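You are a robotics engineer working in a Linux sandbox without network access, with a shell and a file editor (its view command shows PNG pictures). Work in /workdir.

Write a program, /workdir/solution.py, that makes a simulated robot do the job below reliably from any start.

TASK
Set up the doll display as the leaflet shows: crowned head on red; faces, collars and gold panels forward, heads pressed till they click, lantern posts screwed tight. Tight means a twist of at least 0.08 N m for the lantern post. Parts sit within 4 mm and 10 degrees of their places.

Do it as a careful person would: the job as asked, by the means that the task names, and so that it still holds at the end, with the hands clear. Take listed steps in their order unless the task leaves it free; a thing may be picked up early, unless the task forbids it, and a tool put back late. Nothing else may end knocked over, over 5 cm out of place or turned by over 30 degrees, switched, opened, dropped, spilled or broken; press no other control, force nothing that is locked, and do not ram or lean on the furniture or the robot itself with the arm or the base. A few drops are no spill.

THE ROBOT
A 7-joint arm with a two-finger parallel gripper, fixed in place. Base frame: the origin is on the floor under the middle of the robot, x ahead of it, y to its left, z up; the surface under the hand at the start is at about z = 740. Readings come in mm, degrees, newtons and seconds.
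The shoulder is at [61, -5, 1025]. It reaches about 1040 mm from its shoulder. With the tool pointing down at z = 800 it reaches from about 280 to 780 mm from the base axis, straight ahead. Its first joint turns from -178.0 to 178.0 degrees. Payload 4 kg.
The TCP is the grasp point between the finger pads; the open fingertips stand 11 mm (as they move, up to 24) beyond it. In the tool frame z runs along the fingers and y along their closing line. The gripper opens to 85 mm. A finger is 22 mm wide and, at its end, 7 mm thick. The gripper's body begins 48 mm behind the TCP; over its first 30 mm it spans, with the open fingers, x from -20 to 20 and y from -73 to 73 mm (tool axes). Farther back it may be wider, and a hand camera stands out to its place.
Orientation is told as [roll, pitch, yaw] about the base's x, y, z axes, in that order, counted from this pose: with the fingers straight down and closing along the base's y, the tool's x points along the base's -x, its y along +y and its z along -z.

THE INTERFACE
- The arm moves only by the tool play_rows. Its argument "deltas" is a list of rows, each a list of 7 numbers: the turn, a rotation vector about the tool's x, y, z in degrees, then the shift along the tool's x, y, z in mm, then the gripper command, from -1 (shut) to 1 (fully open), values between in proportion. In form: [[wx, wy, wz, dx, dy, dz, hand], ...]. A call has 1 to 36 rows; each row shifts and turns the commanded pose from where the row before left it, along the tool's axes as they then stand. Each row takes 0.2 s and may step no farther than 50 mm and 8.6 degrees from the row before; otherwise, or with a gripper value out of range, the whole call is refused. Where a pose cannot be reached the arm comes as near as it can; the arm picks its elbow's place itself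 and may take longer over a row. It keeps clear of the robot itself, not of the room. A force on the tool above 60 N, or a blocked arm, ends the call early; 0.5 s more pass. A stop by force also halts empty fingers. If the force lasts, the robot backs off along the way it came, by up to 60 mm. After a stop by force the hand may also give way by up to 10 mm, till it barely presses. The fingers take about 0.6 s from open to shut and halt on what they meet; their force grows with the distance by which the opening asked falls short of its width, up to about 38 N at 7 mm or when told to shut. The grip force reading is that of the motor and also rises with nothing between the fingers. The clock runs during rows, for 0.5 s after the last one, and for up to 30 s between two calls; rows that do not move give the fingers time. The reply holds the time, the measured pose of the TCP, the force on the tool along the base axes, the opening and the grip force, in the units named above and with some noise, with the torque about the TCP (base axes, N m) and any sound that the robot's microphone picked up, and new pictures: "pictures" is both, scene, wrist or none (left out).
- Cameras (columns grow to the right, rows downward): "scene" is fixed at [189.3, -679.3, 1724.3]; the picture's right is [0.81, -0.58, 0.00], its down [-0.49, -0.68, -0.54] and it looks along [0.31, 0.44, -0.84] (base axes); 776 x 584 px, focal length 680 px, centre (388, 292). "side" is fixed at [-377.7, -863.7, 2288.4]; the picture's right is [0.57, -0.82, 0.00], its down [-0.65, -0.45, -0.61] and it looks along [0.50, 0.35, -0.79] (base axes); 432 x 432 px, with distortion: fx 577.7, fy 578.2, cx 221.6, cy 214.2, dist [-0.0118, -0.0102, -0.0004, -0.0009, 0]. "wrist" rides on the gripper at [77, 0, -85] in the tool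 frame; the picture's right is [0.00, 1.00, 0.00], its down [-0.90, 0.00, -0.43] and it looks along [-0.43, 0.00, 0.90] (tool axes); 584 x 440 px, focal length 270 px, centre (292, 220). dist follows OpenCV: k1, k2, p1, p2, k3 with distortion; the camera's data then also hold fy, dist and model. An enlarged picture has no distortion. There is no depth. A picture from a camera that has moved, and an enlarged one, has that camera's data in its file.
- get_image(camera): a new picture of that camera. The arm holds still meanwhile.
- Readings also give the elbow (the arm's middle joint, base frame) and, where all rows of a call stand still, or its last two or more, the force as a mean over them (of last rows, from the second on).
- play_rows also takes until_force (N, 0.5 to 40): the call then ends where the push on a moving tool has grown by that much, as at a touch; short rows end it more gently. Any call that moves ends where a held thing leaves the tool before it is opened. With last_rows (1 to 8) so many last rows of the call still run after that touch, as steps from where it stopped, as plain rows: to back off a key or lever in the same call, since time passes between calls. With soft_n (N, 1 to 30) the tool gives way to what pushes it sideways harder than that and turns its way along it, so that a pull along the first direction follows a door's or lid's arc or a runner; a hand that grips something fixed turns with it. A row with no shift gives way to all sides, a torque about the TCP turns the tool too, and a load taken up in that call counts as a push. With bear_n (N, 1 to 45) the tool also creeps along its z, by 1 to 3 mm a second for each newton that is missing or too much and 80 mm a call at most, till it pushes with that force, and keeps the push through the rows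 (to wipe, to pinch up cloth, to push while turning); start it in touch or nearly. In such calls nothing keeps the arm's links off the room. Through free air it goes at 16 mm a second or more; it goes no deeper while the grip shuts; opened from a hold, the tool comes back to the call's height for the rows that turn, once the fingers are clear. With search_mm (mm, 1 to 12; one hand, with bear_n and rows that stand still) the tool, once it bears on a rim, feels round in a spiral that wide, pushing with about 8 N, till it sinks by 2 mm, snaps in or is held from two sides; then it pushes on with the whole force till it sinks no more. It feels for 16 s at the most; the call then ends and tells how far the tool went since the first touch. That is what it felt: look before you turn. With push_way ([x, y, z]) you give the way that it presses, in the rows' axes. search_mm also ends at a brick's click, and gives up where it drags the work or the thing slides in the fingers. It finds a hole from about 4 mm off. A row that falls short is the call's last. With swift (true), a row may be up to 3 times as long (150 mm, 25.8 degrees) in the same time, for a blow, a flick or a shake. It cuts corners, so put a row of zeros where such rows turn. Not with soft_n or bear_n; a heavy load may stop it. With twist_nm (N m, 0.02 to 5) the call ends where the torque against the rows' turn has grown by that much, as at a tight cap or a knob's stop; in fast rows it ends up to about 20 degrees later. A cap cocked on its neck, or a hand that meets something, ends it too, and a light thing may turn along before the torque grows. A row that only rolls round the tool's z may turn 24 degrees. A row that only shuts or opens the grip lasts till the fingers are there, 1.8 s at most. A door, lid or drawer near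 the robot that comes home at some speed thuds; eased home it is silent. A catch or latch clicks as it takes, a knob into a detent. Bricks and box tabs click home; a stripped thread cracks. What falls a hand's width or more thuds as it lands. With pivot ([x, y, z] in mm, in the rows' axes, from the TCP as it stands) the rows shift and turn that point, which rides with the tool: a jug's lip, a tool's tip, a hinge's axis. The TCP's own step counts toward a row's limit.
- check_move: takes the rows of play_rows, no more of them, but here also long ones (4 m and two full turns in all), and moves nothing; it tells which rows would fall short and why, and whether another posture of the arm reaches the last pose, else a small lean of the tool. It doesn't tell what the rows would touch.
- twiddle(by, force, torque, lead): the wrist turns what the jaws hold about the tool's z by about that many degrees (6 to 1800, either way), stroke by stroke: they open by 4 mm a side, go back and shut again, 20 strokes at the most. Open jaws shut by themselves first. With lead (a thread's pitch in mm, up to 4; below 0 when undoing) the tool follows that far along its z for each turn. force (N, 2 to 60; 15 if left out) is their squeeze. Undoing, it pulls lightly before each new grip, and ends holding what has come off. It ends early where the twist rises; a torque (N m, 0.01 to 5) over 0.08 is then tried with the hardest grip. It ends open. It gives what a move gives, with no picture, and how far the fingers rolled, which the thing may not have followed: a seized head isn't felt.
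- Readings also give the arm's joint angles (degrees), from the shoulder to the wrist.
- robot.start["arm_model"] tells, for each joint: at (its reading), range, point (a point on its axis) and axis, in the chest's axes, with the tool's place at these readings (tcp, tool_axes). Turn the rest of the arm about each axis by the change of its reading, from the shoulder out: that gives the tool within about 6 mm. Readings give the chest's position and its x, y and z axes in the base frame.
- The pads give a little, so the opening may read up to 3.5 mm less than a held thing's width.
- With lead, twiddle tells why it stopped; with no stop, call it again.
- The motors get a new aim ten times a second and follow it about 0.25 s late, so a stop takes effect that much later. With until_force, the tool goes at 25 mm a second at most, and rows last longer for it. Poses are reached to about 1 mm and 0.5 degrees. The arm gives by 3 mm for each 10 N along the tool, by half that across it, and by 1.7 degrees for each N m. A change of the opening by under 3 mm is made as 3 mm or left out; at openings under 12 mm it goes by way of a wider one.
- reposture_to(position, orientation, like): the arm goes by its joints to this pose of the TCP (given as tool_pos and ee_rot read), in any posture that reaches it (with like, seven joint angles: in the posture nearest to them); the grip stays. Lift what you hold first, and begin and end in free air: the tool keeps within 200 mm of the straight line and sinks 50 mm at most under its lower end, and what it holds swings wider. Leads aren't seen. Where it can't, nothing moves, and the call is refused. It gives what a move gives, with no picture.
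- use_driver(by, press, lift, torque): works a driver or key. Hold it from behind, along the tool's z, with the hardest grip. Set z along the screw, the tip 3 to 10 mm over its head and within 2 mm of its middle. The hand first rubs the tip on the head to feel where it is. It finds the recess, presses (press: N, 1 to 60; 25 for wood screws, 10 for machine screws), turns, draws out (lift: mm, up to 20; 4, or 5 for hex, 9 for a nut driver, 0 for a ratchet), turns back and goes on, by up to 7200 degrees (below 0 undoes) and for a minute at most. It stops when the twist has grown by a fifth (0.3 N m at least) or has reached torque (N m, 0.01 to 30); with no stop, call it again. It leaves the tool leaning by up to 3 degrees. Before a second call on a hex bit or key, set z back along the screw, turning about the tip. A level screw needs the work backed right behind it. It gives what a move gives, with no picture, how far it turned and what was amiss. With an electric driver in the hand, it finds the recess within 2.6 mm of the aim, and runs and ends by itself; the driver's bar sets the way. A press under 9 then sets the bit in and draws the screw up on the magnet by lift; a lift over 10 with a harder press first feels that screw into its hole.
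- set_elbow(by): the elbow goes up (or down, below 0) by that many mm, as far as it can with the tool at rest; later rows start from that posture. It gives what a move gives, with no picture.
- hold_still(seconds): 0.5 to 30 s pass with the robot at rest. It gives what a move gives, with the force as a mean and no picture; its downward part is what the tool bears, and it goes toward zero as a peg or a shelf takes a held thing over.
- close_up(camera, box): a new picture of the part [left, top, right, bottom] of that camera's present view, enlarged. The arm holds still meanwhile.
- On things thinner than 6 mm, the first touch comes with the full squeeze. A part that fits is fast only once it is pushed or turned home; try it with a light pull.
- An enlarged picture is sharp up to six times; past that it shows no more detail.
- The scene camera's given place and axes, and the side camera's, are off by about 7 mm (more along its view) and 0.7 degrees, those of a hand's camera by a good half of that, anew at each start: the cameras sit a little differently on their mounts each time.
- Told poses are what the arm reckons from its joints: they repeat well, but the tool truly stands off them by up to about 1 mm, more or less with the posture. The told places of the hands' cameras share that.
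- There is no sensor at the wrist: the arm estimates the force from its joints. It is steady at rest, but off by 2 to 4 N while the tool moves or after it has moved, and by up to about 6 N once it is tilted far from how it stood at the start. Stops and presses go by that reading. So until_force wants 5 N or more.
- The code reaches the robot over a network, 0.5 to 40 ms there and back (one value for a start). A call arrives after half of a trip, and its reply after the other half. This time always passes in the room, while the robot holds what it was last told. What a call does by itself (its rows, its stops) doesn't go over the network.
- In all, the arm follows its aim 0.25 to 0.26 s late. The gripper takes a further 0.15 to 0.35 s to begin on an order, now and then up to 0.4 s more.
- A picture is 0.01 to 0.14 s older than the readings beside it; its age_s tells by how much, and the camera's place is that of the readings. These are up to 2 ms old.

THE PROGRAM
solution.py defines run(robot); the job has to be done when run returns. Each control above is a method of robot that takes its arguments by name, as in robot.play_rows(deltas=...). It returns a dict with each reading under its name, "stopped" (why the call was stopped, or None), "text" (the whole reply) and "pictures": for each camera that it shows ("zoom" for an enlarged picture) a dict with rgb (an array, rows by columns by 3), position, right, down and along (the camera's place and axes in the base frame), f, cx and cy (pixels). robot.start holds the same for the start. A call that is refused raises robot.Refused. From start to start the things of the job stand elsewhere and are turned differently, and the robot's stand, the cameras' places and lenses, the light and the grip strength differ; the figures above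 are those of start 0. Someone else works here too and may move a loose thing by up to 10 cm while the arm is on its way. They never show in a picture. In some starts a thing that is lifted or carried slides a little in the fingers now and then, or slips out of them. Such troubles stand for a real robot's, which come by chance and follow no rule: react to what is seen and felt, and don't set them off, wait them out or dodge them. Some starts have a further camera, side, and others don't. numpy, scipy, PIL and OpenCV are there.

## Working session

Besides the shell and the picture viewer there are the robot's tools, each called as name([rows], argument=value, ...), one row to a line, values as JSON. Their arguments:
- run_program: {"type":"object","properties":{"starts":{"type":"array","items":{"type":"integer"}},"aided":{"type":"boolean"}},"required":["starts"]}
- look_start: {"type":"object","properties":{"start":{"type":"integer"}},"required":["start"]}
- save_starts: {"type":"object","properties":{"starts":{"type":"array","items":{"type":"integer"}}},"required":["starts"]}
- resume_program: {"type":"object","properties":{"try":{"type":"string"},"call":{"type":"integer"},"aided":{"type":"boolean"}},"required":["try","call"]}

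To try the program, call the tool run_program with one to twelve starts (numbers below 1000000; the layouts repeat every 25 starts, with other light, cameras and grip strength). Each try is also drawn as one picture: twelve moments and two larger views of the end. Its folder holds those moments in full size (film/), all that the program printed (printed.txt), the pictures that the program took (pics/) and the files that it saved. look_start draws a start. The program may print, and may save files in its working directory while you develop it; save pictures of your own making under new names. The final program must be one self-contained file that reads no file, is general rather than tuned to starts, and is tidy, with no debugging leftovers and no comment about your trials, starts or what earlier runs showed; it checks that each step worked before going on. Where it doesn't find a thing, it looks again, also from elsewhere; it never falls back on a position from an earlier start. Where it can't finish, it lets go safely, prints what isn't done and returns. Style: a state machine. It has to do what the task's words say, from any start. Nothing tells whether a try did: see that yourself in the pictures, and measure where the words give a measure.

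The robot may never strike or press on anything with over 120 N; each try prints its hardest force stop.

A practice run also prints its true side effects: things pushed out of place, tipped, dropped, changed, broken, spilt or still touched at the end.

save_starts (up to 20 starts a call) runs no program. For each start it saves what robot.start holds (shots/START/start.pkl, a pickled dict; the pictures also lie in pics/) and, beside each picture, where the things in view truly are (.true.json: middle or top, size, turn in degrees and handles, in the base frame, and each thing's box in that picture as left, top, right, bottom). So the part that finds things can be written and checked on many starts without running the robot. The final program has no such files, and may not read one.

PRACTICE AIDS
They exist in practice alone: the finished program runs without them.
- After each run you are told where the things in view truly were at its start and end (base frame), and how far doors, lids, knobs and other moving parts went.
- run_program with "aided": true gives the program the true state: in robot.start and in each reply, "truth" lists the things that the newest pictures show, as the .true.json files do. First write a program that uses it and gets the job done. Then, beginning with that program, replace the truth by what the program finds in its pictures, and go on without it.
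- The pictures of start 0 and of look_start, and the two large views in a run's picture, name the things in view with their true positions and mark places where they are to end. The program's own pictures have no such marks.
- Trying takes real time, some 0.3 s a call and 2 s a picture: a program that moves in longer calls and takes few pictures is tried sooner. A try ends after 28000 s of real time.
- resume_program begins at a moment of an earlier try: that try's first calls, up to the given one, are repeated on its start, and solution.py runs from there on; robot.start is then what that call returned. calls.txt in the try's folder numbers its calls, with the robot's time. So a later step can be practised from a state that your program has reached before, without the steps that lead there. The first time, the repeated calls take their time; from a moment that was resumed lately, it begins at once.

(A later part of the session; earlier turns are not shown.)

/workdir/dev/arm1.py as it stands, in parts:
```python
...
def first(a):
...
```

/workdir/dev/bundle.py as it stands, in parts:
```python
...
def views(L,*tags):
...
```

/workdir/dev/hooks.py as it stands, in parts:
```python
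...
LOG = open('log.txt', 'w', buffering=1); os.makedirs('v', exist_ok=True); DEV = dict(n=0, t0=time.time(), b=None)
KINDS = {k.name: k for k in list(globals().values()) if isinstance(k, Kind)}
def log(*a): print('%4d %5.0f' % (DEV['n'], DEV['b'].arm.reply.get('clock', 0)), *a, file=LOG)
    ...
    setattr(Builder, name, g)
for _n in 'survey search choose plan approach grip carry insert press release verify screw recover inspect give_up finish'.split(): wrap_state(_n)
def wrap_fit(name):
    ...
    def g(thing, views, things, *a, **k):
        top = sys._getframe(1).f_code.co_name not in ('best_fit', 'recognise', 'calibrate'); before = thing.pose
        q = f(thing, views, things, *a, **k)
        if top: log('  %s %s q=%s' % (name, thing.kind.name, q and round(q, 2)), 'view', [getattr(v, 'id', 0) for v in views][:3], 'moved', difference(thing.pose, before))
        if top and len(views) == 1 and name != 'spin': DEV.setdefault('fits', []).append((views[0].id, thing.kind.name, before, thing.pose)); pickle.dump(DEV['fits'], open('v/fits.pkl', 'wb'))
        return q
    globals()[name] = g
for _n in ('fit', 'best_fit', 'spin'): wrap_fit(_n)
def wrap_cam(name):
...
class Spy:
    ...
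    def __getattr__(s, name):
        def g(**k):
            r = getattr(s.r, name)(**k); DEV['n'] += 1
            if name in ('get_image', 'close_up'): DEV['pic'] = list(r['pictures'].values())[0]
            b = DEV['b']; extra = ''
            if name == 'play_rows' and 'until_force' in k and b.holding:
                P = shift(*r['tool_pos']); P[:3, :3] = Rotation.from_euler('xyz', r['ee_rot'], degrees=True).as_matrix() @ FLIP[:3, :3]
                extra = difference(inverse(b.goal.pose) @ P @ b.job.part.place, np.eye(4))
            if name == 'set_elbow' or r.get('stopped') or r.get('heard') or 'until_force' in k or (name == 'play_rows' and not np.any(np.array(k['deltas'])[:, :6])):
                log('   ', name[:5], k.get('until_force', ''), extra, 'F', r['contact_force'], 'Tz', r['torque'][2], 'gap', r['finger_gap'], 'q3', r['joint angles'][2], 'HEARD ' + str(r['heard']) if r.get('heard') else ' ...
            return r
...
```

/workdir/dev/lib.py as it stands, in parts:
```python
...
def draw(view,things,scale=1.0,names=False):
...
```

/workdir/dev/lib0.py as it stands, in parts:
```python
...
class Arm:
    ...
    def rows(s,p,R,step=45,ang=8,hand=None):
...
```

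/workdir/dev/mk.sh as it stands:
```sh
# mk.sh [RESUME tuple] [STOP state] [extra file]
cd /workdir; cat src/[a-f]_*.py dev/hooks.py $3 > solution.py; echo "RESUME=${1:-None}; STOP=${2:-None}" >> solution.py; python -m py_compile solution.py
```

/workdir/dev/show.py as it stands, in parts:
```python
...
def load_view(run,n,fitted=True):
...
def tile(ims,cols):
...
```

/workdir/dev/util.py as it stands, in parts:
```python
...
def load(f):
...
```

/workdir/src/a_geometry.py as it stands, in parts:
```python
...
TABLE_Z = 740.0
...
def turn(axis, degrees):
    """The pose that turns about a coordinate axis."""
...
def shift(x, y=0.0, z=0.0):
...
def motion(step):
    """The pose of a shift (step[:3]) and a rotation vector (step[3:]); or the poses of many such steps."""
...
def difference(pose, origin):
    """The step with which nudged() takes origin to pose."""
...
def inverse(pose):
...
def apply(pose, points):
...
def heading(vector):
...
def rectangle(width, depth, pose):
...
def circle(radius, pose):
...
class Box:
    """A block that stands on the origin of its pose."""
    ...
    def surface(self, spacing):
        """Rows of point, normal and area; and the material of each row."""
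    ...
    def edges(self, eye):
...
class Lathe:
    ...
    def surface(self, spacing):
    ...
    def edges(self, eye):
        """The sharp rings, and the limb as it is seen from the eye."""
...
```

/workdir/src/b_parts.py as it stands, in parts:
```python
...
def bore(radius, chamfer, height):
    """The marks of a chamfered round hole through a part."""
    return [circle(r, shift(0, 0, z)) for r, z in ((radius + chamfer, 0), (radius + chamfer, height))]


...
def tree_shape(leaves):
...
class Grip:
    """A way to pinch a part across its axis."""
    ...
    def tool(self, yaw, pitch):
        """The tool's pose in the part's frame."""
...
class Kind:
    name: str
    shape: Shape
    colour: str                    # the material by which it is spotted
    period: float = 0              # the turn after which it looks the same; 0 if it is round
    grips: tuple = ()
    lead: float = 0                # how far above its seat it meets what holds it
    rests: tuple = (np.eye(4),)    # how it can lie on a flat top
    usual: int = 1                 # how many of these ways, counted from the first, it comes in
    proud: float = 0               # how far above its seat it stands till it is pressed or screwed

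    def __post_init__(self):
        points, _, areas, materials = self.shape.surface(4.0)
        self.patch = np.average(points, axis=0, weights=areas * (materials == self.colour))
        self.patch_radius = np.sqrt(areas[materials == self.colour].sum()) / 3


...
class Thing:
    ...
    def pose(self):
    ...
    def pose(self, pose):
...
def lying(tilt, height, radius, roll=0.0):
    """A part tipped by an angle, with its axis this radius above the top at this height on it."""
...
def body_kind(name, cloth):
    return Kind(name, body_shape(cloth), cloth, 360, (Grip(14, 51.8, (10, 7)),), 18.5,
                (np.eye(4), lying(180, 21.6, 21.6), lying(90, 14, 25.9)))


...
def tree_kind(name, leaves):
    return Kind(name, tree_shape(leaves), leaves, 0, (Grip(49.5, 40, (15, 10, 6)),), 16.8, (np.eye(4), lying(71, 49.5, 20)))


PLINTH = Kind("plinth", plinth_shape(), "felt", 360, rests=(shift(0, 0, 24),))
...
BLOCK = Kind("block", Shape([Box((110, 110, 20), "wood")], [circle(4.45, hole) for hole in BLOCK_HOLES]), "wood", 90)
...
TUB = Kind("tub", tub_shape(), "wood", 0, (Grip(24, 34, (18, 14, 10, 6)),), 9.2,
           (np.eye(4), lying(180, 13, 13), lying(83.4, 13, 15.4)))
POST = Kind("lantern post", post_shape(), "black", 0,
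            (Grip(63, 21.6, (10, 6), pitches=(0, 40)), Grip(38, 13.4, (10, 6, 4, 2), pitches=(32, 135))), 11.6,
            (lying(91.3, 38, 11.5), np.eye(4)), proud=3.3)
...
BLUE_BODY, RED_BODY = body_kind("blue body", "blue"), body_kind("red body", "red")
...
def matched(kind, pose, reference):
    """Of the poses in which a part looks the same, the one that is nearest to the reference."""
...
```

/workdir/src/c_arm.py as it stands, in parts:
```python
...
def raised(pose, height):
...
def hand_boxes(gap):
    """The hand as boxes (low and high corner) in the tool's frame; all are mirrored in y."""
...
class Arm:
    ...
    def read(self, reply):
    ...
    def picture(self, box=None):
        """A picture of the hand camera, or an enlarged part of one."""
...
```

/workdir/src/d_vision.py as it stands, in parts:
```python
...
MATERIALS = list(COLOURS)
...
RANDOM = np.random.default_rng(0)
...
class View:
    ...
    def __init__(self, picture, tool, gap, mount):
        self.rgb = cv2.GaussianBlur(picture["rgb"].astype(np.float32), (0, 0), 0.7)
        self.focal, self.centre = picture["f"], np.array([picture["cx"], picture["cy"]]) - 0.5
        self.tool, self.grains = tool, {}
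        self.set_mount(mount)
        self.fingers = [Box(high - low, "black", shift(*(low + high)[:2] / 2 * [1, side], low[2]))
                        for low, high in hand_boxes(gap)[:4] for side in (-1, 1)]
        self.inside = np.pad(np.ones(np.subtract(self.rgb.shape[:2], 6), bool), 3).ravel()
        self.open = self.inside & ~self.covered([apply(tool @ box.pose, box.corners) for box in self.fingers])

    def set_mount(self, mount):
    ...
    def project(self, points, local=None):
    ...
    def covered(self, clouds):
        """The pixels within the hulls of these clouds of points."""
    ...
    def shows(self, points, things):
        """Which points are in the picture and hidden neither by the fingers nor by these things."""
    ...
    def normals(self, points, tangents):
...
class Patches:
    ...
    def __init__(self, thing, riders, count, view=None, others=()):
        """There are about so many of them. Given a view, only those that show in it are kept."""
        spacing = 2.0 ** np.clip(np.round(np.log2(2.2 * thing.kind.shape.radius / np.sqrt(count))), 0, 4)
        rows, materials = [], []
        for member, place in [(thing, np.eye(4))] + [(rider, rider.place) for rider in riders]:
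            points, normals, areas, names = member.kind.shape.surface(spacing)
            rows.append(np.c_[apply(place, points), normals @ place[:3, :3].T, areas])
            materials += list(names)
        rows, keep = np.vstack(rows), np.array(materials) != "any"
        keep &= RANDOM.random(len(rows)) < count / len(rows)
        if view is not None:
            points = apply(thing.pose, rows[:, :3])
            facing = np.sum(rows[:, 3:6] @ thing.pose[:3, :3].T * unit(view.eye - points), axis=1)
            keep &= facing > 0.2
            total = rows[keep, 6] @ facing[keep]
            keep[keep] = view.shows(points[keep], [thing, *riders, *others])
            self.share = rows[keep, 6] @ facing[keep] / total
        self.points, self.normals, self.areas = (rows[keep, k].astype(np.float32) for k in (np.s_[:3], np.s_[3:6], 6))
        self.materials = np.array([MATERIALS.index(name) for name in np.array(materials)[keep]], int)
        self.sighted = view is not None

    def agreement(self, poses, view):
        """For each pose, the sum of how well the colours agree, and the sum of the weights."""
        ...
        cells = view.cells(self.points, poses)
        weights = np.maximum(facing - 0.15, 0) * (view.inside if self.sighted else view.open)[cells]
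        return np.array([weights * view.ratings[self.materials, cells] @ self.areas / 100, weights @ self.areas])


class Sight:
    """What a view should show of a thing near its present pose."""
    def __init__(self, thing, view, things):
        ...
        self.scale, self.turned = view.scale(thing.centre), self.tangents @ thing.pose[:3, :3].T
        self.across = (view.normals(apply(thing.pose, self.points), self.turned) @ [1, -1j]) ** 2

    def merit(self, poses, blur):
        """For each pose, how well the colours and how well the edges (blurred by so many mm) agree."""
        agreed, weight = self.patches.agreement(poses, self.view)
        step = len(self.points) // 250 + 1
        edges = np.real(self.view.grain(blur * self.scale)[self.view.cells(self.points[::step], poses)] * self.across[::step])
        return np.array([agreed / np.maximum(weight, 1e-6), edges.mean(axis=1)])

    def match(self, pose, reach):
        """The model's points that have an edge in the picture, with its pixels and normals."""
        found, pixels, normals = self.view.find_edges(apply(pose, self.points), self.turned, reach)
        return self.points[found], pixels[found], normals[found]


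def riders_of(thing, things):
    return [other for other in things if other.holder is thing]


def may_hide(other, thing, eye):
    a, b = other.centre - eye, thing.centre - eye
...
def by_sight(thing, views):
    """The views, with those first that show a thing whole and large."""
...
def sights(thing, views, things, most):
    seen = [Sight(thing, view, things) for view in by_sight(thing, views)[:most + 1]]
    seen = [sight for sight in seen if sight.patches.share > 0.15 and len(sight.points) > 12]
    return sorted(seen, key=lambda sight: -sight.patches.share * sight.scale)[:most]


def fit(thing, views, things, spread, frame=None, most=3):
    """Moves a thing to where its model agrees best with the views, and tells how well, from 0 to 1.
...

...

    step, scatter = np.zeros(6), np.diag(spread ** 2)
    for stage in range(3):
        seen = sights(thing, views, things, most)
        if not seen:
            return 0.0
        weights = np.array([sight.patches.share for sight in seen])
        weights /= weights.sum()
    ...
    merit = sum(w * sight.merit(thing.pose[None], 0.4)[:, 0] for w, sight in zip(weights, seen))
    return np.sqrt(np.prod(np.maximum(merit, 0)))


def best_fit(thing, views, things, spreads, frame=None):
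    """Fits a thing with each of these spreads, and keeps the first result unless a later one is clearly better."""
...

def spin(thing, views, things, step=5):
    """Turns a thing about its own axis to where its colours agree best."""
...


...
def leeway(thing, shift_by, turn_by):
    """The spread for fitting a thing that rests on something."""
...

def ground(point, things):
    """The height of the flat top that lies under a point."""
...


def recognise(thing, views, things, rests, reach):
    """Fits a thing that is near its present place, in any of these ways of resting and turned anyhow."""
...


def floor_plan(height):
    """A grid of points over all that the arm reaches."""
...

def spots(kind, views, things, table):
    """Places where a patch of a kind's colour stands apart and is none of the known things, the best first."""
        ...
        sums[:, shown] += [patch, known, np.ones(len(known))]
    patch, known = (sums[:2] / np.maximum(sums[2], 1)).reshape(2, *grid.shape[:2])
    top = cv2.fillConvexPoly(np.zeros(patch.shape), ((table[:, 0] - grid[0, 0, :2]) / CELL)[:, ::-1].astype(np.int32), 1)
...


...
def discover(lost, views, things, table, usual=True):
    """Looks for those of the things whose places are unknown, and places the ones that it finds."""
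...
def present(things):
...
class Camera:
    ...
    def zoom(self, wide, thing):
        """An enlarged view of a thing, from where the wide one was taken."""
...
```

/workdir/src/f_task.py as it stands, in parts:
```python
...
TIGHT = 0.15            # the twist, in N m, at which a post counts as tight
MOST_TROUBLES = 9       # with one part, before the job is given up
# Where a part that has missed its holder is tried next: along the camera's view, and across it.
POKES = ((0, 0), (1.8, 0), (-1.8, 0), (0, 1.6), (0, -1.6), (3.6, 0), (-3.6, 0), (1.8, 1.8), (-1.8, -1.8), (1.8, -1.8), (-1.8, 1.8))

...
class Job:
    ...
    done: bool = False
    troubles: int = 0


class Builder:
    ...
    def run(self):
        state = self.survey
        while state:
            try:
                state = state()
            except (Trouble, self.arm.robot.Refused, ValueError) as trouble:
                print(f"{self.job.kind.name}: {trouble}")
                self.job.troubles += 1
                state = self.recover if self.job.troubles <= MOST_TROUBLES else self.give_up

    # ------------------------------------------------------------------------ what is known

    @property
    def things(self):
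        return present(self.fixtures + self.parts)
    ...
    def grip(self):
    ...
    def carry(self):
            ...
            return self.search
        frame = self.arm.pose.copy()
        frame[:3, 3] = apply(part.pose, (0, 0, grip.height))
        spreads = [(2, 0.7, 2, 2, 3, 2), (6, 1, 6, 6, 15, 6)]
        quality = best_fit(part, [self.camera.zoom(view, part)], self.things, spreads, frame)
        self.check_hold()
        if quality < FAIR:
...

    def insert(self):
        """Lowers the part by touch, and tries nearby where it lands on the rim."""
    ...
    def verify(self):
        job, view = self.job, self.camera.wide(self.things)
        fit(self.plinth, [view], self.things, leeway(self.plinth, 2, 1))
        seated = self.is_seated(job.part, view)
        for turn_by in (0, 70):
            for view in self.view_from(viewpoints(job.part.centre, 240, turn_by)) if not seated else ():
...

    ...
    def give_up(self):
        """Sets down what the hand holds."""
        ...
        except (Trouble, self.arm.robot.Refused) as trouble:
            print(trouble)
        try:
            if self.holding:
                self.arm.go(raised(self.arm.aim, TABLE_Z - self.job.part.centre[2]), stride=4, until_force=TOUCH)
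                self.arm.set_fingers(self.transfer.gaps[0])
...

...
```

View /tmp/s.png

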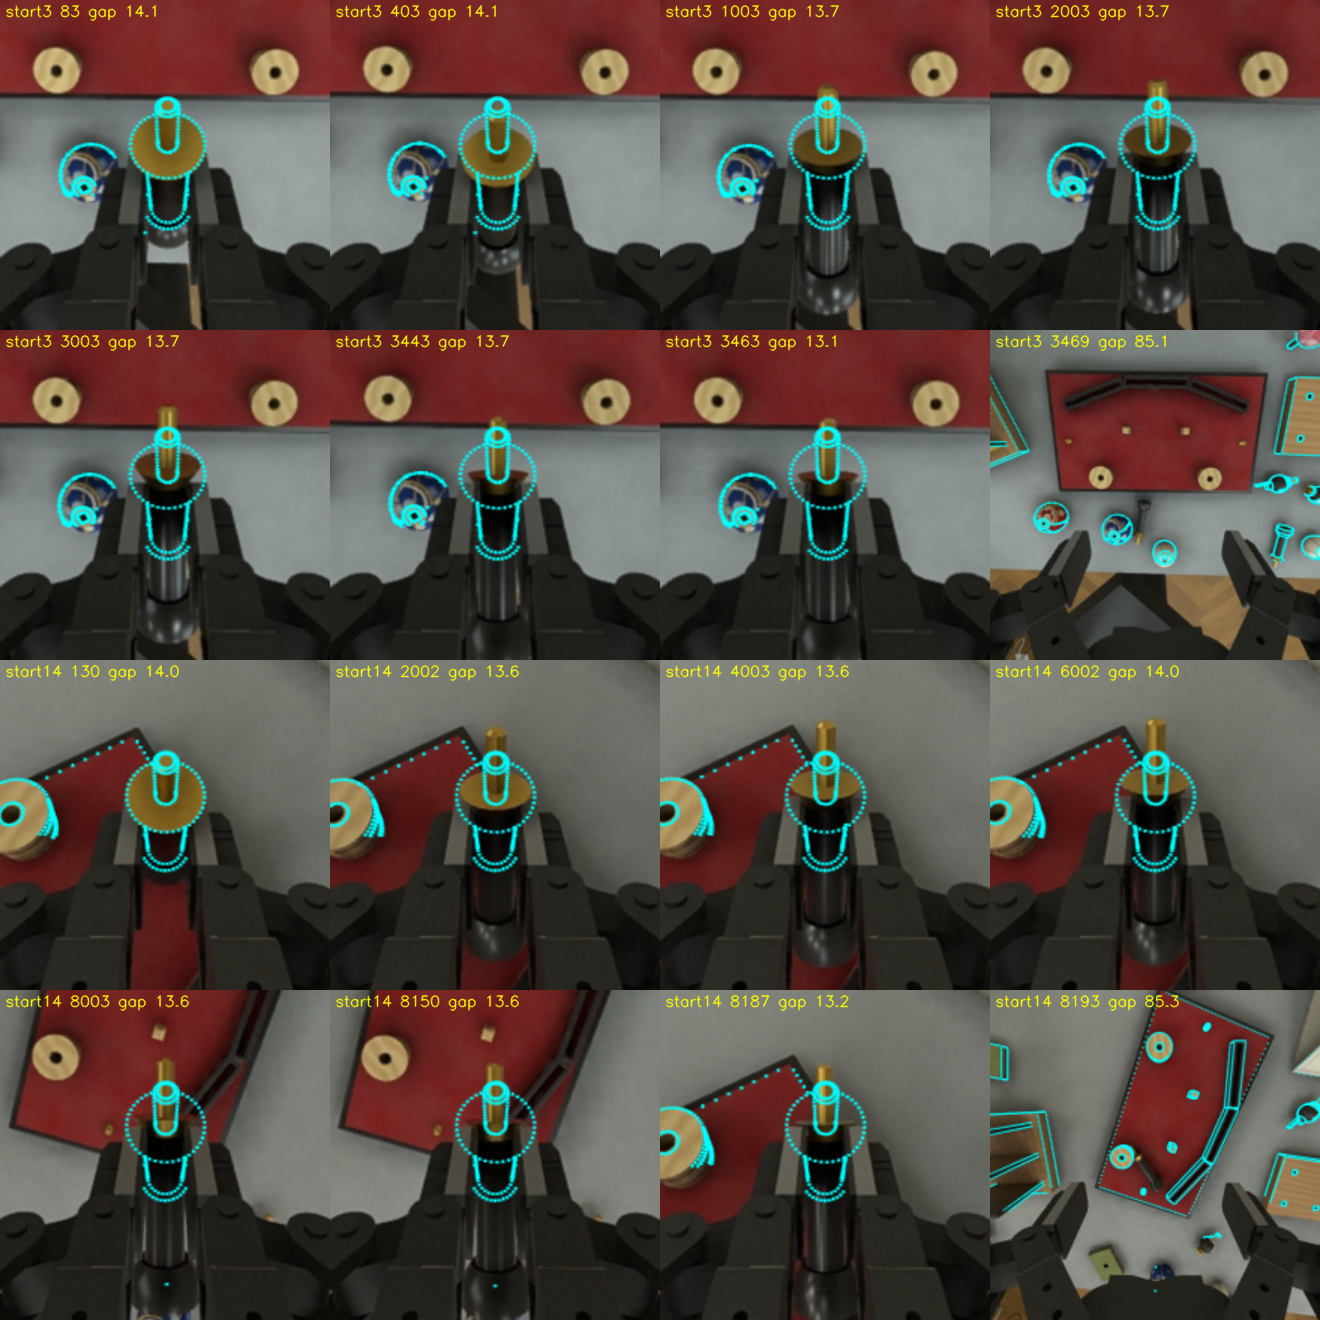

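```bash
cd /workdir && python - <<'EOF'
import re
def sub(f,a,b,n=1):
    s=open(f).read(); assert s.count(a)>=1,(f,a); open(f,'w').write(s.replace(a,b) if n==0 else s.replace(a,b,n))
open('dev/ed.py','w').write('''def sub(f,a,b):
    f='/workdir/'+f; s=open(f).read(); assert s.count(a)==1,(f,s.count(a),a); open(f,'w').write(s.replace(a,b))
def between(f,a,z,b):
    """replaces from the start of a up to the start of z"""
    f='/workdir/'+f; s=open(f).read(); assert s.count(a)==1,(f,s.count(a),a); i=s.index(a); j=s.index(z,i+1) if z else len(s); open(f,'w').write(s[:i]+b+s[j:])
A,B,C,D,E,F=['src/%s.py'%n for n in 'a_geometry b_parts c_arm d_vision e_plan f_task'.split()]
''')
import sys;sys.path.insert(0,'dev')
from ed import *
# guards
sub(F,"""        state = self.survey
        while state:
            try:
                state = state()
            except (Trouble, self.arm.robot.Refused, ValueError) as trouble:
                print(f"{self.job.kind.name}: {trouble}")
                self.job.troubles += 1
                state = self.recover if self.job.troubles <= MOST_TROUBLES else self.give_up
""","""        state = self.survey
        while state and self.job.troubles <= MOST_TROUBLES and self.job.states <= MOST_STATES:
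            self.job.states += 1
            try:
                state = state()
            except (Trouble, self.arm.robot.Refused, ValueError) as trouble:
                print(f"{self.job.kind.name}: {trouble}")
                self.job.troubles += 1
                state = self.recover
        if state:
            self.give_up()
        self.report()
""")
sub(F,"MOST_TROUBLES = 9       # with one part, before the job is given up\n","MOST_TROUBLES = 9       # with one part, before the job is given up\nMOST_STATES = 90        # likewise\n")
sub(F,"    troubles: int = 0\n","    troubles: int = 0\n    states: int = 0\n")
sub(F,"""            print(trouble)
        return self.finish

    def finish(self):""","""            print(trouble)

    def report(self):""")
sub(F,"""leeway(self.plinth, 2, 1))
        return self.finish
""","""leeway(self.plinth, 2, 1))
        return None
""")
H='dev/hooks.py'
sub(H,"inspect give_up finish'","inspect give_up report'")
sub(H,"            r = getattr(s.r, name)(**k); DEV['n'] += 1\n","            if time.time() - DEV['t0'] > LIMIT: raise SystemError('dev wall-clock guard')\n            r = getattr(s.r, name)(**k); DEV['n'] += 1\n")
sub(H,"KINDS = {k.name","LIMIT = 2700\nKINDS = {k.name")
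# vision
sub(D,"""            total = rows[keep, 6] @ facing[keep]
            keep[keep] = view.shows(points[keep], [thing, *riders, *others])
            self.share = rows[keep, 6] @ facing[keep] / total
""","""            total = rows[keep, 6] @ facing[keep]
            keep[keep] = view.shows(points[keep], [thing, *riders, *others])
            self.share = rows[keep, 6] @ facing[keep] / (total + 1e-6)
""")
sub(D,"""        self.across = (view.normals(apply(thing.pose, self.points), self.turned) @ [1, -1j]) ** 2

    def merit(self, poses, blur):
        \"\"\"For each pose, how well the colours and how well the edges (blurred by so many mm) agree.\"\"\"
        agreed, weight = self.patches.agreement(poses, self.view)
""","""        self.across = (view.normals(apply(thing.pose, self.points), self.turned) @ [1, -1j]) ** 2
        self.extent = len(np.unique(view.project(apply(thing.pose, self.points)) // (2.5 * self.scale), axis=0))
        self.weight = self.patches.agreement(thing.pose[None], view)[1] + 1e-6

    def merit(self, poses, blur):
        \"\"\"For each pose, how well the colours and how well the edges (blurred by so many mm) agree.
        A pose in which less of the thing shows gains nothing by that.\"\"\"
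        agreed, weight = self.patches.agreement(poses, self.view)
""")
sub(D,"np.array([agreed / np.maximum(weight, 1e-6), edges.mean(axis=1)])","np.array([(agreed + 0.4 * (self.weight - weight)) / self.weight, edges.mean(axis=1)])")
sub(D,"if sight.patches.share > 0.15 and len(sight.points) > 12]","if sight.patches.share > (0.02 if thing.kind is PLINTH else 0.15) and len(sight.points) > 12]")
sub(D,"""    step, scatter = np.zeros(6), np.diag(spread ** 2)
    for stage in range(3):
        seen = sights(thing, views, things, most)
        if not seen:
            return 0.0
""","""    step, scatter, extents = np.zeros(6), np.diag(spread ** 2), []
    for stage in range(3):
        seen = sights(thing, views, things, most)
        if not seen:
            return 0.0
        extents.append(np.mean([sight.extent for sight in seen]))
""")
sub(D,"    return np.sqrt(np.prod(np.maximum(merit, 0)))\n","    return np.sqrt(np.prod(np.maximum(merit, 0)) * min(1, extents[-1] / extents[0]))\n")
EOF
cat > dev/t_hand.py <<'EOF'
"""in-hand fits from disturbed starts: t_hand.py RUN n n ..."""
from show import *
def trial(run,n,offs,spreads):
    v,T=load_view(run,n,False);part=[t for t in T if isinstance(t.holder,FakeArm)][0];P0=part.pose
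    g=min(part.kind.grips,key=lambda g:abs(g.width-v.gap));out=[]
    for off in offs:
        frame=v.tool.copy();frame[:3,3]=apply(P0,(0,0,g.height))
        part.pose=frame@motion(off)@inverse(frame)@P0
        frame[:3,3]=apply(part.pose,(0,0,g.height))
        q=best_fit(part,[v],present(T),spreads,frame)
        d=difference(inverse(v.tool)@matched(part.kind,part.pose,P0),inverse(v.tool)@P0);print(run,n,part.kind.name,np.array(off),'q %.2f'%q,d)
if __name__=='__main__':
    run=sys.argv[1]
    for a in sys.argv[2:]:
        if '_start' in a: run=a;continue
        trial(run,int(a),[np.zeros(6),(0,0,-5,0,0,0),(0,0,0,0,12,0),(0,0,0,0,-12,0),(3,0,-7,0,8,0),(-3,0,-3,5,-20,0)],[(2,0.7,2,2,3,2),(6,1,6,6,15,6)])
EOF
cd dev && time python t_hand.py 021_start0 68 021_start3 43 61
```

```text
021_start0 68 tub [0. 0. 0. 0. 0. 0.] q 0.74 [-0.29  0.48 -0.13 -0.38  0.04  0.05]
021_start0 68 tub [ 0  0 -5  0  0  0] q 0.75 [ 0.73  0.44 -2.48 -0.52 -0.71  0.07]
021_start0 68 tub [ 0  0  0  0 12  0] q 0.71 [ 0.09  0.48  0.13 -0.38  1.32  0.06]
021_start0 68 tub [  0   0   0   0 -12   0] q 0.76 [ -3.6    0.4   -0.45  -0.59 -10.05   0.04]
021_start0 68 tub [ 3  0 -7  0  8  0] q 0.68 [ 2.01  0.2  -4.76 -0.21 -0.7   0.03]
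021_start0 68 tub [ -3   0  -3   5 -20   0] q 0.70 [-12.25  -1.32  -2.76   3.91 -25.8   -0.61]
021_start3 43 tub [0. 0. 0. 0. 0. 0.] q 0.82 [ 0.39 -0.14 -0.78  0.3   0.26  0.  ]
021_start3 43 tub [ 0  0 -5  0  0  0] q 0.81 [ 1.17 -0.06 -2.32  0.09 -0.14 -0.  ]
021_start3 43 tub [ 0  0  0  0 12  0] q 0.75 [ 1.05 -0.11  0.01  0.29  4.37  0.02]
021_start3 43 tub [  0   0   0   0 -12   0] q 0.82 [-3.05  0.12 -0.28 -0.19 -8.13 -0.04]
021_start3 43 tub [ 3  0 -7  0  8  0] q 0.73 [ 2.58 -0.03 -4.68  0.05 -0.2  -0.  ]
021_start3 43 tub [ -3   0  -3   5 -20   0] q 0.81 [ -9.46  -2.1   -3.3    4.87 -21.65  -0.1 ]
021_start3 61 tub [0. 0. 0. 0. 0. 0.] q 0.78 [-0.05  0.67 -0.22 -1.39  0.23  0.37]
021_start3 61 tub [ 0  0 -5  0  0  0] q 0.79 [ 0.25  0.65 -0.79 -1.36  0.06  0.36]
021_start3 61 tub [ 0  0  0  0 12  0] q 0.76 [ 0.24  0.6  -0.33 -1.18  0.98  0.31]
021_start3 61 tub [  0   0   0   0 -12   0] q 0.72 [-3.49 -0.02 -0.21  0.11 -8.84 -0.04]
021_start3 61 tub [ 3  0 -7  0  8  0] q 0.78 [ 0.01  0.7  -0.29 -1.46  0.24  0.39]
021_start3 61 tub [ -3   0  -3   5 -20   0] q 0.65 [ -6.58  -1.64   0.45   3.74 -16.24  -1.02]
real	0m2.132s
user	0m4.008s
sys	0m0.068s
```

```bash
cd /workdir && python - <<'EOF'
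import sys;sys.path.insert(0,'dev')
from ed import *
sub(B,"""    return [circle(r, shift(0, 0, z)) for r, z in ((radius + chamfer, 0), (radius + chamfer, height))]""",
"""    rings = (radius + chamfer, 0), (radius, 0.85), (radius, height - 0.85), (radius + chamfer, height)
    return [circle(r, shift(0, 0, z)) for r, z in rings]""")
EOF
cd dev; cat > /tmp/t.py <<'EOF'
import sys;sys.path.insert(0,'/workdir/dev')
from show import *
ims=[]
for run,n in (('021_start0',60),('021_start0',68),('021_start3',43),('021_start3',61)):
    v,T=load_view(run,n,False)
    if n==60: part=min([t for t in present(T) if t.kind is TUB],key=lambda t:np.linalg.norm(t.centre-v.eye));frame=None;sp=leeway(part,1,1)
    else:
        part=[t for t in T if isinstance(t.holder,FakeArm)][0];frame=v.tool.copy();frame[:3,3]=apply(part.pose,(0,0,24));sp=(1,.7,1,2,2,2)
    q=fit(part,[v],present(T),sp,frame);S=Sight(part,v,present(T));im=draw(v,[part],1.2)
    pts,px,nr=S.match(part.pose,5);m=np.sum((px-v.project(apply(part.pose,pts)))*nr,axis=1)
    print(q,S.scale,len(S.points),len(pts),np.percentile(abs(m),[25,50,75,90]),np.sum(1/(1+(m/1.5)**2))/len(S.points))
    for p in px: cv2.circle(im,tuple(((p+.5)*1.2).astype(int)),1,(0,0,255),-1)
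    ims.append(im)
cv2.imwrite('/tmp/s.png',tile(ims,2))
EOF
python /tmp/t.py
```

```text
0.8792917842410473 8.123095720115312 264 256 [0.42 0.79 1.78 4.09] 0.6430845951261397
0.7578951982184243 7.949145621030068 241 224 [0.2  0.54 1.21 2.66] 0.7057334136293117
0.8101803483436625 7.9548368657064685 251 234 [0.39 0.79 1.5  3.1 ] 0.6486321969796637
0.7757413603558606 8.035893522569129 245 227 [0.18 0.48 1.12 1.84] 0.7330141841319844
```

View /tmp/s.png

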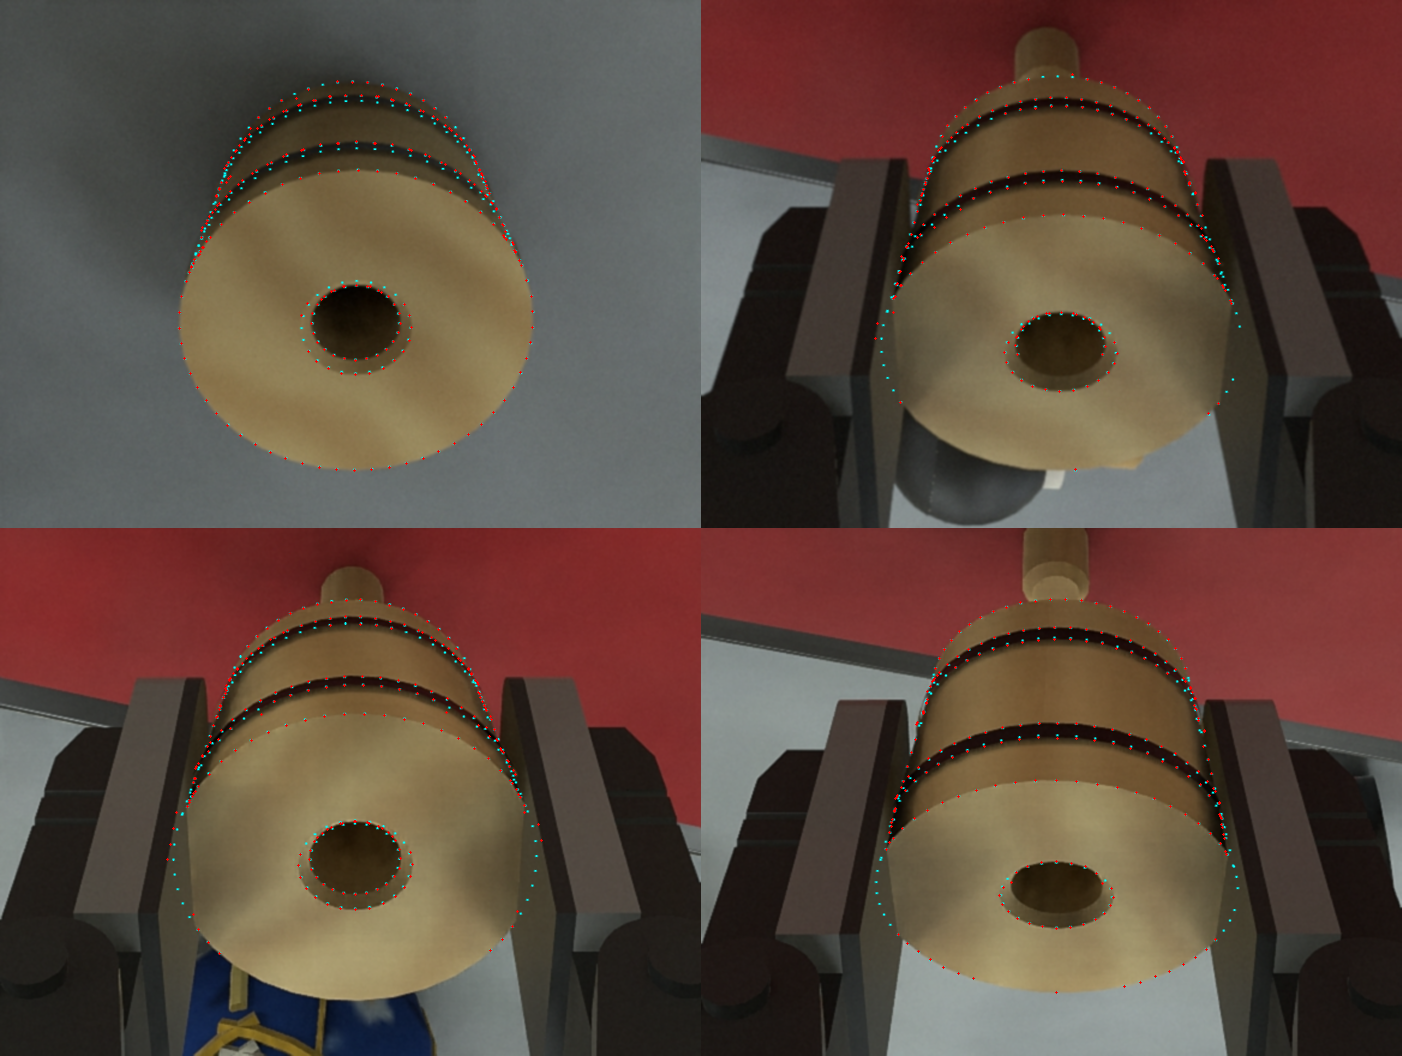

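```bash
cd /workdir && python - <<'EOF'
import sys;sys.path.insert(0,'dev')
from ed import *
sub(D,"""        self.fingers = [Box(high - low, "black", shift(*(low + high)[:2] / 2 * [1, side], low[2]))
                        for low, high in hand_boxes(gap)[:4] for side in (-1, 1)]
""","""        boxes = hand_boxes(gap)[:4]
        boxes[0, 0, 1], boxes[2, 0, 2], boxes[3, 1, 2] = gap / 2 - 1.4, -50, -48
        self.fingers = [Box(high - low, "black", shift(*(low + high)[:2] / 2 * [1, side], low[2]))
                        for low, high in boxes for side in (-1, 1)]
""")
EOF
cd dev; cat > /tmp/t.py <<'EOF'
import sys;sys.path.insert(0,'/workdir/dev')
from show import *
def snug(thing,v,things):
    S=Sight(thing,v,things);pts,px,nr=S.match(thing.pose,max(2,0.4*S.scale));m=np.sum((px-v.project(apply(thing.pose,pts)))*nr,axis=1)
    return np.sum(1/(1+(m/max(.5,.12*S.scale))**2))/len(S.points),S.extent
for run,n in (('021_start0',68),('021_start3',43)):
    v,T=load_view(run,n,False);T=present(T)
    part=[t for t in T if isinstance(t.holder,FakeArm)][0];P0=part.pose;R=[]
    for k in range(24):
        frame=v.tool.copy();frame[:3,3]=apply(P0,(0,0,24));off=RANDOM.normal(size=6)*[4,0,4,2,10,2]*(k>0)
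        part.pose=frame@motion(off)@inverse(frame)@P0
        for sp in ((3,.7,3,2,7,2),(2,.7,2,2,3,2)):
            frame[:3,3]=apply(part.pose,(0,0,24));q=fit(part,[v],T,sp,frame)
        R.append((*snug(part,v,T),q,off,difference(inverse(v.tool)@matched(part.kind,part.pose,P0),inverse(v.tool)@P0)))
    for r in sorted(R,key=lambda r:-r[0])[::2]: print('%.2f %d q %.2f'%r[:3],r[3].round(0),r[4].round(1))
    print()
EOF
time python /tmp/t.py
```

```text
0.72 98 q 0.81 [ 0. -0.  0.  0. -0.  0.] [-0.3  0.5 -0.1 -0.4  0.   0.1]
0.72 101 q 0.80 [ 1. -0.  3.  1. 22. -1.] [-0.3  0.5 -0.1 -0.4  0.   0. ]
0.71 98 q 0.81 [ 6. -0.  3.  1. -4.  0.] [-0.3  0.5 -0.1 -0.4  0.   0.1]
0.71 98 q 0.79 [ 1.  0.  2.  1. -6.  2.] [-0.3  0.5 -0.1 -0.4  0.1  0.1]
0.71 97 q 0.79 [-5.  0. -1. -0.  8.  1.] [-0.3  0.5 -0.1 -0.4  0.   0.1]
0.71 99 q 0.80 [  1.   0.  -2.  -2. -15.   1.] [-0.3  0.5 -0.1 -0.4  0.   0.1]
0.71 102 q 0.79 [-4.  0. -1. -4. -7. -3.] [-0.3  0.5 -0.1 -0.4  0.   0.1]
0.70 102 q 0.80 [-1.  0.  3.  1. -5. -2.] [-0.3  0.5 -0.  -0.3  0.   0. ]
0.70 102 q 0.80 [-1.  0. -1. -0. 16. -2.] [-0.3  0.5 -0.  -0.3  0.   0. ]
0.70 103 q 0.82 [  6.   0. -10.  -1.   6.  -1.] [-0.3  0.5 -0.1 -0.4  0.   0.1]
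0.70 99 q 0.80 [-3. -0.  4. -1. -1.  4.] [-0.4  0.5  0.1 -0.5  0.   0.1]
0.69 99 q 0.80 [-4. -0.  5.  1. -7. -2.] [-0.5  0.5  0.2 -0.3  0.   0. ]

0.67 97 q 0.85 [ -3.  -0.  -1.  -0. -16.   1.] [ 0.3 -0.2 -0.7  0.3  0.2  0. ]
0.67 98 q 0.85 [ 3. -0.  4.  2.  3.  0.] [ 0.4 -0.2 -0.8  0.4  0.3  0. ]
0.67 95 q 0.83 [ 1.  0.  3.  2. 14.  1.] [ 0.4 -0.2 -0.8  0.4  0.3  0. ]
0.67 96 q 0.85 [ 6. -0. -1. -4. -2.  1.] [ 0.4 -0.1 -0.8  0.2  0.3  0. ]
0.67 97 q 0.85 [-0. -0. -0. -0. -0. -0.] [ 0.4 -0.1 -0.8  0.3  0.3  0. ]
0.67 98 q 0.85 [-2.  0.  4. -2.  7. -0.] [ 0.4 -0.1 -0.8  0.3  0.3  0. ]
0.66 98 q 0.85 [ 0. -0.  1.  2. -3. -1.] [ 0.4 -0.2 -0.8  0.4  0.3  0. ]
0.66 94 q 0.84 [ 6.  0.  8.  3. 10. -2.] [ 0.4 -0.2 -0.8  0.4  0.3  0. ]
0.66 94 q 0.86 [-1.  0.  1. -1. -3. -2.] [ 0.4 -0.1 -0.8  0.3  0.3  0. ]
0.66 98 q 0.85 [10.  0.  0. -1. -5. -1.] [ 0.5 -0.1 -0.9  0.3  0.3  0. ]
0.41 98 q 0.85 [-6. -0.  5.  0.  7. -2.] [-2.2  0.4  1.5 -0.6 -1.6 -0. ]
0.38 61 q 0.76 [  9.   0.   8.   2. -13.  -1.] [-10.7  -0.5  -1.8   1.5 -25.   -0.1]

real	0m4.840s
user	0m9.516s
sys	0m0.048s
```

```bash
cd /workdir && python - <<'EOF'
import sys;sys.path.insert(0,'dev')
from ed import *
sub(D,"""        return self.points[found], pixels[found], normals[found]
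""","""        return self.points[found], pixels[found], normals[found]

    def snugness(self, pose):
        \"\"\"How much of the model's edges lies right on edges of the picture.\"\"\"
        points, pixels, normals = self.match(pose, max(2.0, 0.4 * self.scale))
        misses = np.sum((pixels - self.view.project(apply(pose, points))) * normals, axis=1) / max(0.5, 0.12 * self.scale)
        return np.sum(1 / (1 + misses ** 2)) / len(self.points) * np.sqrt(self.extent)
""")
sub(D,"""def spin(thing""","""def fit_held(part, view, things, grip):
    \"\"\"Fits a part that is in the fingers, where it may have slid or swung.\"\"\"
    def frame():
        return shift(*apply(part.pose, (0, 0, grip.height)) - view.tool[:3, 3]) @ view.tool

    start, pivot, results = part.pose, frame(), [(0.0, 0.0, part.pose)]
    for sunk, swung in ((0, 0), (0, 12), (0, -12), (5, 0), (10, 0), (5, 25), (5, -25), (16, 0)):
        part.pose = raised(pivot @ turn("y", swung) @ inverse(pivot) @ start, -sunk)
        if sunk or swung:
            fit(part, [view], things, (3, 0.7, 3, 2, 7, 2), frame())
        quality = fit(part, [view], things, (1.5, 0.7, 1.5, 2, 3, 2), frame())
        for sight in sights(part, [view], things, 1):
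            results.append((sight.snugness(part.pose) * quality * (1 if sunk or swung else 1.25), quality, part.pose))
    _, quality, part.pose = max(results, key=lambda result: result[0])
    return quality


def spin(thing""")
sub(F,"""        frame = self.arm.pose.copy()
        frame[:3, 3] = apply(part.pose, (0, 0, grip.height))
        spreads = [(2, 0.7, 2, 2, 3, 2), (6, 1, 6, 6, 15, 6)]
        quality = best_fit(part, [self.camera.zoom(view, part)], self.things, spreads, frame)
""","""        quality = fit_held(part, self.camera.zoom(view, part), self.things, grip)
""")
H='dev/hooks.py'
sub(H,"not in ('best_fit', 'recognise', 'calibrate'); before = thing.pose","not in ('best_fit', 'recognise', 'calibrate', 'fit_held'); before = thing.pose")
sub(H,"        q = f(thing, views, things, *a, **k)\n","        q = f(thing, views, things, *a, **k); views = views if isinstance(views, list) else [views]\n")
sub(H,"'moved', difference(thing.pose, before))","'moved', difference(thing.pose, before) if name != 'fit_held' else difference(inverse(views[0].tool) @ thing.pose, inverse(views[0].tool) @ before))")
sub(H,"('fit', 'best_fit', 'spin'): wrap_fit","('fit', 'best_fit', 'spin', 'fit_held'): wrap_fit")
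EOF
cd dev; cat > /tmp/t.py <<'EOF'
import sys;sys.path.insert(0,'/workdir/dev')
from show import *
run='021_start0';ns=[int(os.path.basename(f)[:4]) for f in sorted(glob.glob('/workdir/runs/%s/v/0*.pkl'%run))];ns=[n for n in ns if n<=56]
v,T=load_view(run,59,False);mount=inverse(v.tool)@v.pose
V=[load_view(run,n,False)[0] for n in ns]
for w in V: w.set_mount(mount)
table=pickle.load(open('/workdir/runs/%s/v/end.pkl'%run,'rb'))[1]
b=[t for t in T if t.kind is BLUE_BODY][0];print(b.place)
for VV in ([w for w in V if w.id<=32],[w for w in V if w.id>32]):
    sp=spots(BLUE_BODY,VV,present(T),table)[:5];print(sp)
    for k in range(3):
        b.place=shift(461,368,740);print(recognise(b,VV,present(T),BLUE_BODY.rests[:1],9),b.pose[:3,3],heading(b.pose[:3,0]),[(s.view.id,s.patches.share,s.scale,s.merit(b.pose[None],.4)[:,0]) for s in sights(b,VV,present(T),3)])
    pose=b.pose;b.place=None
b.place=pose;ims=[]
for w in by_sight(b,V)[:6]:
    c=w.project(b.centre).astype(int).clip(40,[540,400]);im=draw(w,[b],4);ims.append(im[(c[1]-40)*4:(c[1]+40)*4,(c[0]-40)*4:(c[0]+40)*4])
cv2.imwrite('/tmp/s.png',tile(ims,6))
EOF
time python /tmp/t.py
```

```text
None
[[ 468.    360.    766.89]
 [ 608.    140.    766.89]
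 [ 296.   -184.    766.89]
 [ 300.    -12.    766.89]
 [ 300.    108.    766.89]]
0.4122266529844593 [460.33 368.33 740.  ] -105.77122510932446 [(12, np.float64(0.9999999988553424), np.float64(0.6409602616079418), array([0.41, 0.35])), (18, np.float64(0.9999999987915345), np.float64(0.6351204510222473), array([0.43, 0.28])), (20, np.float64(0.9999999988956588), np.float64(0.5853943920971635), array([0.48, 0.51]))]
0.4079648533091999 [460.31 368.32 740.  ] -105.54132334815722 [(12, np.float64(0.9999999988433214), np.float64(0.6409602827319644), array([0.44, 0.35])), (18, np.float64(0.9999999987541166), np.float64(0.6351288267761098), array([0.43, 0.27])), (20, np.float64(0.999999998853884), np.float64(0.5853955705912822), array([0.48, 0.5 ]))]
0.40638143268720545 [460.24 368.27 740.  ] -109.45282430097011 [(12, np.float64(0.9999999988771483), np.float64(0.640945393552574), array([0.44, 0.29])), (18, np.float64(0.9999999988282648), np.float64(0.6351606426631042), array([0.43, 0.36])), (20, np.float64(0.9999999988851306), np.float64(0.5854249605292194), array([0.46, 0.49]))]
[[ 468.    360.    766.89]
 [ 608.    144.    766.89]
 [ 296.    152.    766.89]
 [ 296.   -104.    766.89]
 [ 296.   -152.    766.89]]
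0.3998098432776992 [460.85 368.24 740.  ] -109.84633505350868 [(40, np.float64(0.9999999988956617), np.float64(0.6302165971114838), array([0.48, 0.36])), (50, np.float64(0.9999999989148683), np.float64(0.6291176406477562), array([0.45, 0.42])), (48, np.float64(0.9999999987605432), np.float64(0.5951704362694906), array([0.42, 0.32]))]
0.41504018185336206 [460.8  368.27 740.  ] -110.25198605545717 [(40, np.float64(0.9999999989288711), np.float64(0.630194148728094), array([0.47, 0.36])), (50, np.float64(0.999999998838022), np.float64(0.6291077355232004), array([0.48, 0.42])), (48, np.float64(0.9999999987546678), np.float64(0.5951987687292727), array([0.42, 0.34]))]
0.4083719990120511 [460.84 368.25 740.  ] -109.67642245619271 [(40, np.float64(0.9999999988592035), np.float64(0.6302120990275679), array([0.48, 0.36])), (50, np.float64(0.9999999989123425), np.float64(0.6291115890903216), array([0.47, 0.42])), (48, np.float64(0.9999999988191248), np.float64(0.5951747177859419), array([0.41, 0.31]))]
real	0m3.528s
user	0m5.985s
sys	0m0.264s
```

```bash
cd /workdir && python - <<'EOF'
import sys;sys.path.insert(0,'dev')
from ed import *
sub(B,"""    proud: float = 0               # how far above its seat it stands till it is pressed or screwed
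""","""    proud: float = 0               # how far above its seat it stands till it is pressed or screwed
    plain: float = 1               # the share of its surface that is free of ornaments
""")
sub(B,"lying(180, 21.6, 21.6), lying(90, 14, 25.9)))","lying(180, 21.6, 21.6), lying(90, 14, 25.9)), plain=0.6)")
sub(B,"""    return Kind(name, tree_shape(leaves), leaves, 0, (Grip(49.5, 40, (15, 10, 6)),), 16.8, (np.eye(4), lying(71, 49.5, 20)))""",
"""    return Kind(name, tree_shape(leaves), leaves, 0, (Grip(49.5, 40, (15, 10, 6)),), 16.8,
                (np.eye(4), lying(71, 49.5, 20)), plain=0.85)""")
sub(D,"        self.sighted = view is not None\n","        self.sighted, self.plain = view is not None, thing.kind.plain\n")
sub(D,"@ self.areas / 100, weights @ self.areas])","@ self.areas / 100 / self.plain, weights @ self.areas])")
between(D,"def ground(point, things):","def recognise(",'''def ground(points, things):
    """The height of the flat top that lies under each point."""
    heights = np.full(np.shape(points)[:-1], TABLE_Z)
    for thing in things:
        if thing.kind in (PLINTH, BLOCK):
            above = (np.abs(apply(inverse(thing.pose), points)[..., :2]) < thing.kind.shape.bounds[1, :2]).all(axis=-1)
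            heights = np.where(above, thing.pose[2, 3] + (20 if thing.kind is BLOCK else 0), heights)
    return heights


''')
between(D,"def spots(kind","    patch, known = (sums[:2]",'''def explained(view, things):
    """For each pixel, from 0 to 1, how surely it shows the table or one of these things."""
    clouds = [apply(thing.pose, thing.kind.shape.hull) for thing in things if thing.kind is not PLINTH]
    known = view.ratings[0] / 100
    for pose in [thing.pose for thing in things if thing.kind is PLINTH]:
        felt = view.covered([apply(pose, rectangle(302, 162, np.eye(4))[0])])
        known = np.where(felt, view.ratings[MATERIALS.index("felt")] / 70, known + view.covered([apply(pose, PLINTH.shape.hull)]))
        clouds += [apply(pose, solid.surface(8.0)[0][:, :3]) for solid in PLINTH.shape.solids[1:]]
    return np.clip(known + view.covered(clouds), 0, 1)


def spots(kind, views, things, table):
    """Places where a patch of a kind's colour stands apart and is none of the known things, the best first."""
    grid = floor_plan(0)
    grid[..., 2] = ground(grid, things) + apply(kind.rests[0], kind.patch)[2] + 5
    sums = np.zeros((3, grid.size // 3))
    for view in views:
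        cells = view.cells(grid.reshape(-1, 3))
        shown = view.open[cells]
        cells = cells[shown]
        known = explained(view, things)[cells]
        patch = np.maximum(view.ratings[MATERIALS.index(kind.colour), cells] / 100, 0) * (1 - known)
        sums[:, shown] += [patch, known, np.ones(len(known))]
''')
EOF
cd dev; cat > /tmp/t.py <<'EOF'
import sys;sys.path.insert(0,'/workdir/dev')
from show import *
ims=[]
for run,lo,hi in (('021_start14',8191,8200),('021_start3',3467,3470)):
    ns=[n for n in range(lo,hi) if os.path.exists('/workdir/runs/%s/v/%04d.pkl'%(run,n))];print(ns)
    v,T=load_view(run,ns[0],False);V=[load_view(run,n,False)[0] for n in ns]
    table=pickle.load(open('/workdir/runs/%s/v/end.pkl'%run,'rb'))[1]
    lost=[t for t in T if t.place is None];print([t.kind.name for t in lost])
    t0=time.time();discover([t for t in lost if t.kind is PLINTH],V,T,table);b=[t for t in lost if t.kind is POST][0]
    sp=spots(POST,V,present(T),table)[:5]
    for s in sp:
        b.place=shift(*s[:2]-apply(POST.rests[0],POST.patch)[:2],740)@POST.rests[0]
        print(s,recognise(b,V,present(T),POST.rests,12),b.centre);b.place=None
    discover([b],V,T,table,False);print(b.place,time.time()-t0)
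    for w in V[:3]:
        c=w.project(sp[0]).astype(int).clip(60,[524,380]);im=draw(w,present(T),3);ims.append(im[(c[1]-60)*3:(c[1]+60)*3,(c[0]-60)*3:(c[0]+60)*3])
cv2.imwrite('/tmp/s.png',tile(ims,4))
EOF
time python /tmp/t.py
```

```text
[8193, 8196, 8198]
['lantern post']
[352.    64.   756.87] 0.2847070070648794 [344.45  78.09 751.36]
[628.    84.   780.87] 0.4843216281530883 [650.75 104.53 775.35]
[ 704.   -172.    756.87] 0.19326466952505228 [ 703.03 -154.07  781.85]
[712.   328.   756.87] 0.18212337724534017 [702.75 316.18 751.42]
[1032.    -44.    756.87] 0.16815358648357664 [1039.49 -106.63  751.45]
[[ -0.67   0.02   0.74 619.85]
 [  0.74   0.02   0.67  76.32]
 [  0.     1.    -0.02 776.33]
 [  0.     0.     0.     1.  ]] 2.1803064346313477
[3469]
['plinth', 'lantern post']
[292.   296.   756.87] 0.6537563674515581 [290.51 286.89 751.34]
[216.   208.   756.87] 0.2572926092910474 [214.12 150.57 751.42]
[296.   588.   756.87] 0.183642730639928 [297.19 592.6  781.85]
[508.   204.   756.87] 0.3643967165833907 [491.4  202.82 751.45]
[572.   272.   756.87] 0.0 [572.   251.65 751.41]
[[  0.6   -0.02  -0.8  323.98]
 [ -0.8   -0.02  -0.6  311.99]
 [ -0.     1.    -0.03 752.54]
 [  0.     0.     0.     1.  ]] 1.1468169689178467
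real	0m4.195s
user	0m7.246s
sys	0m0.072s
```

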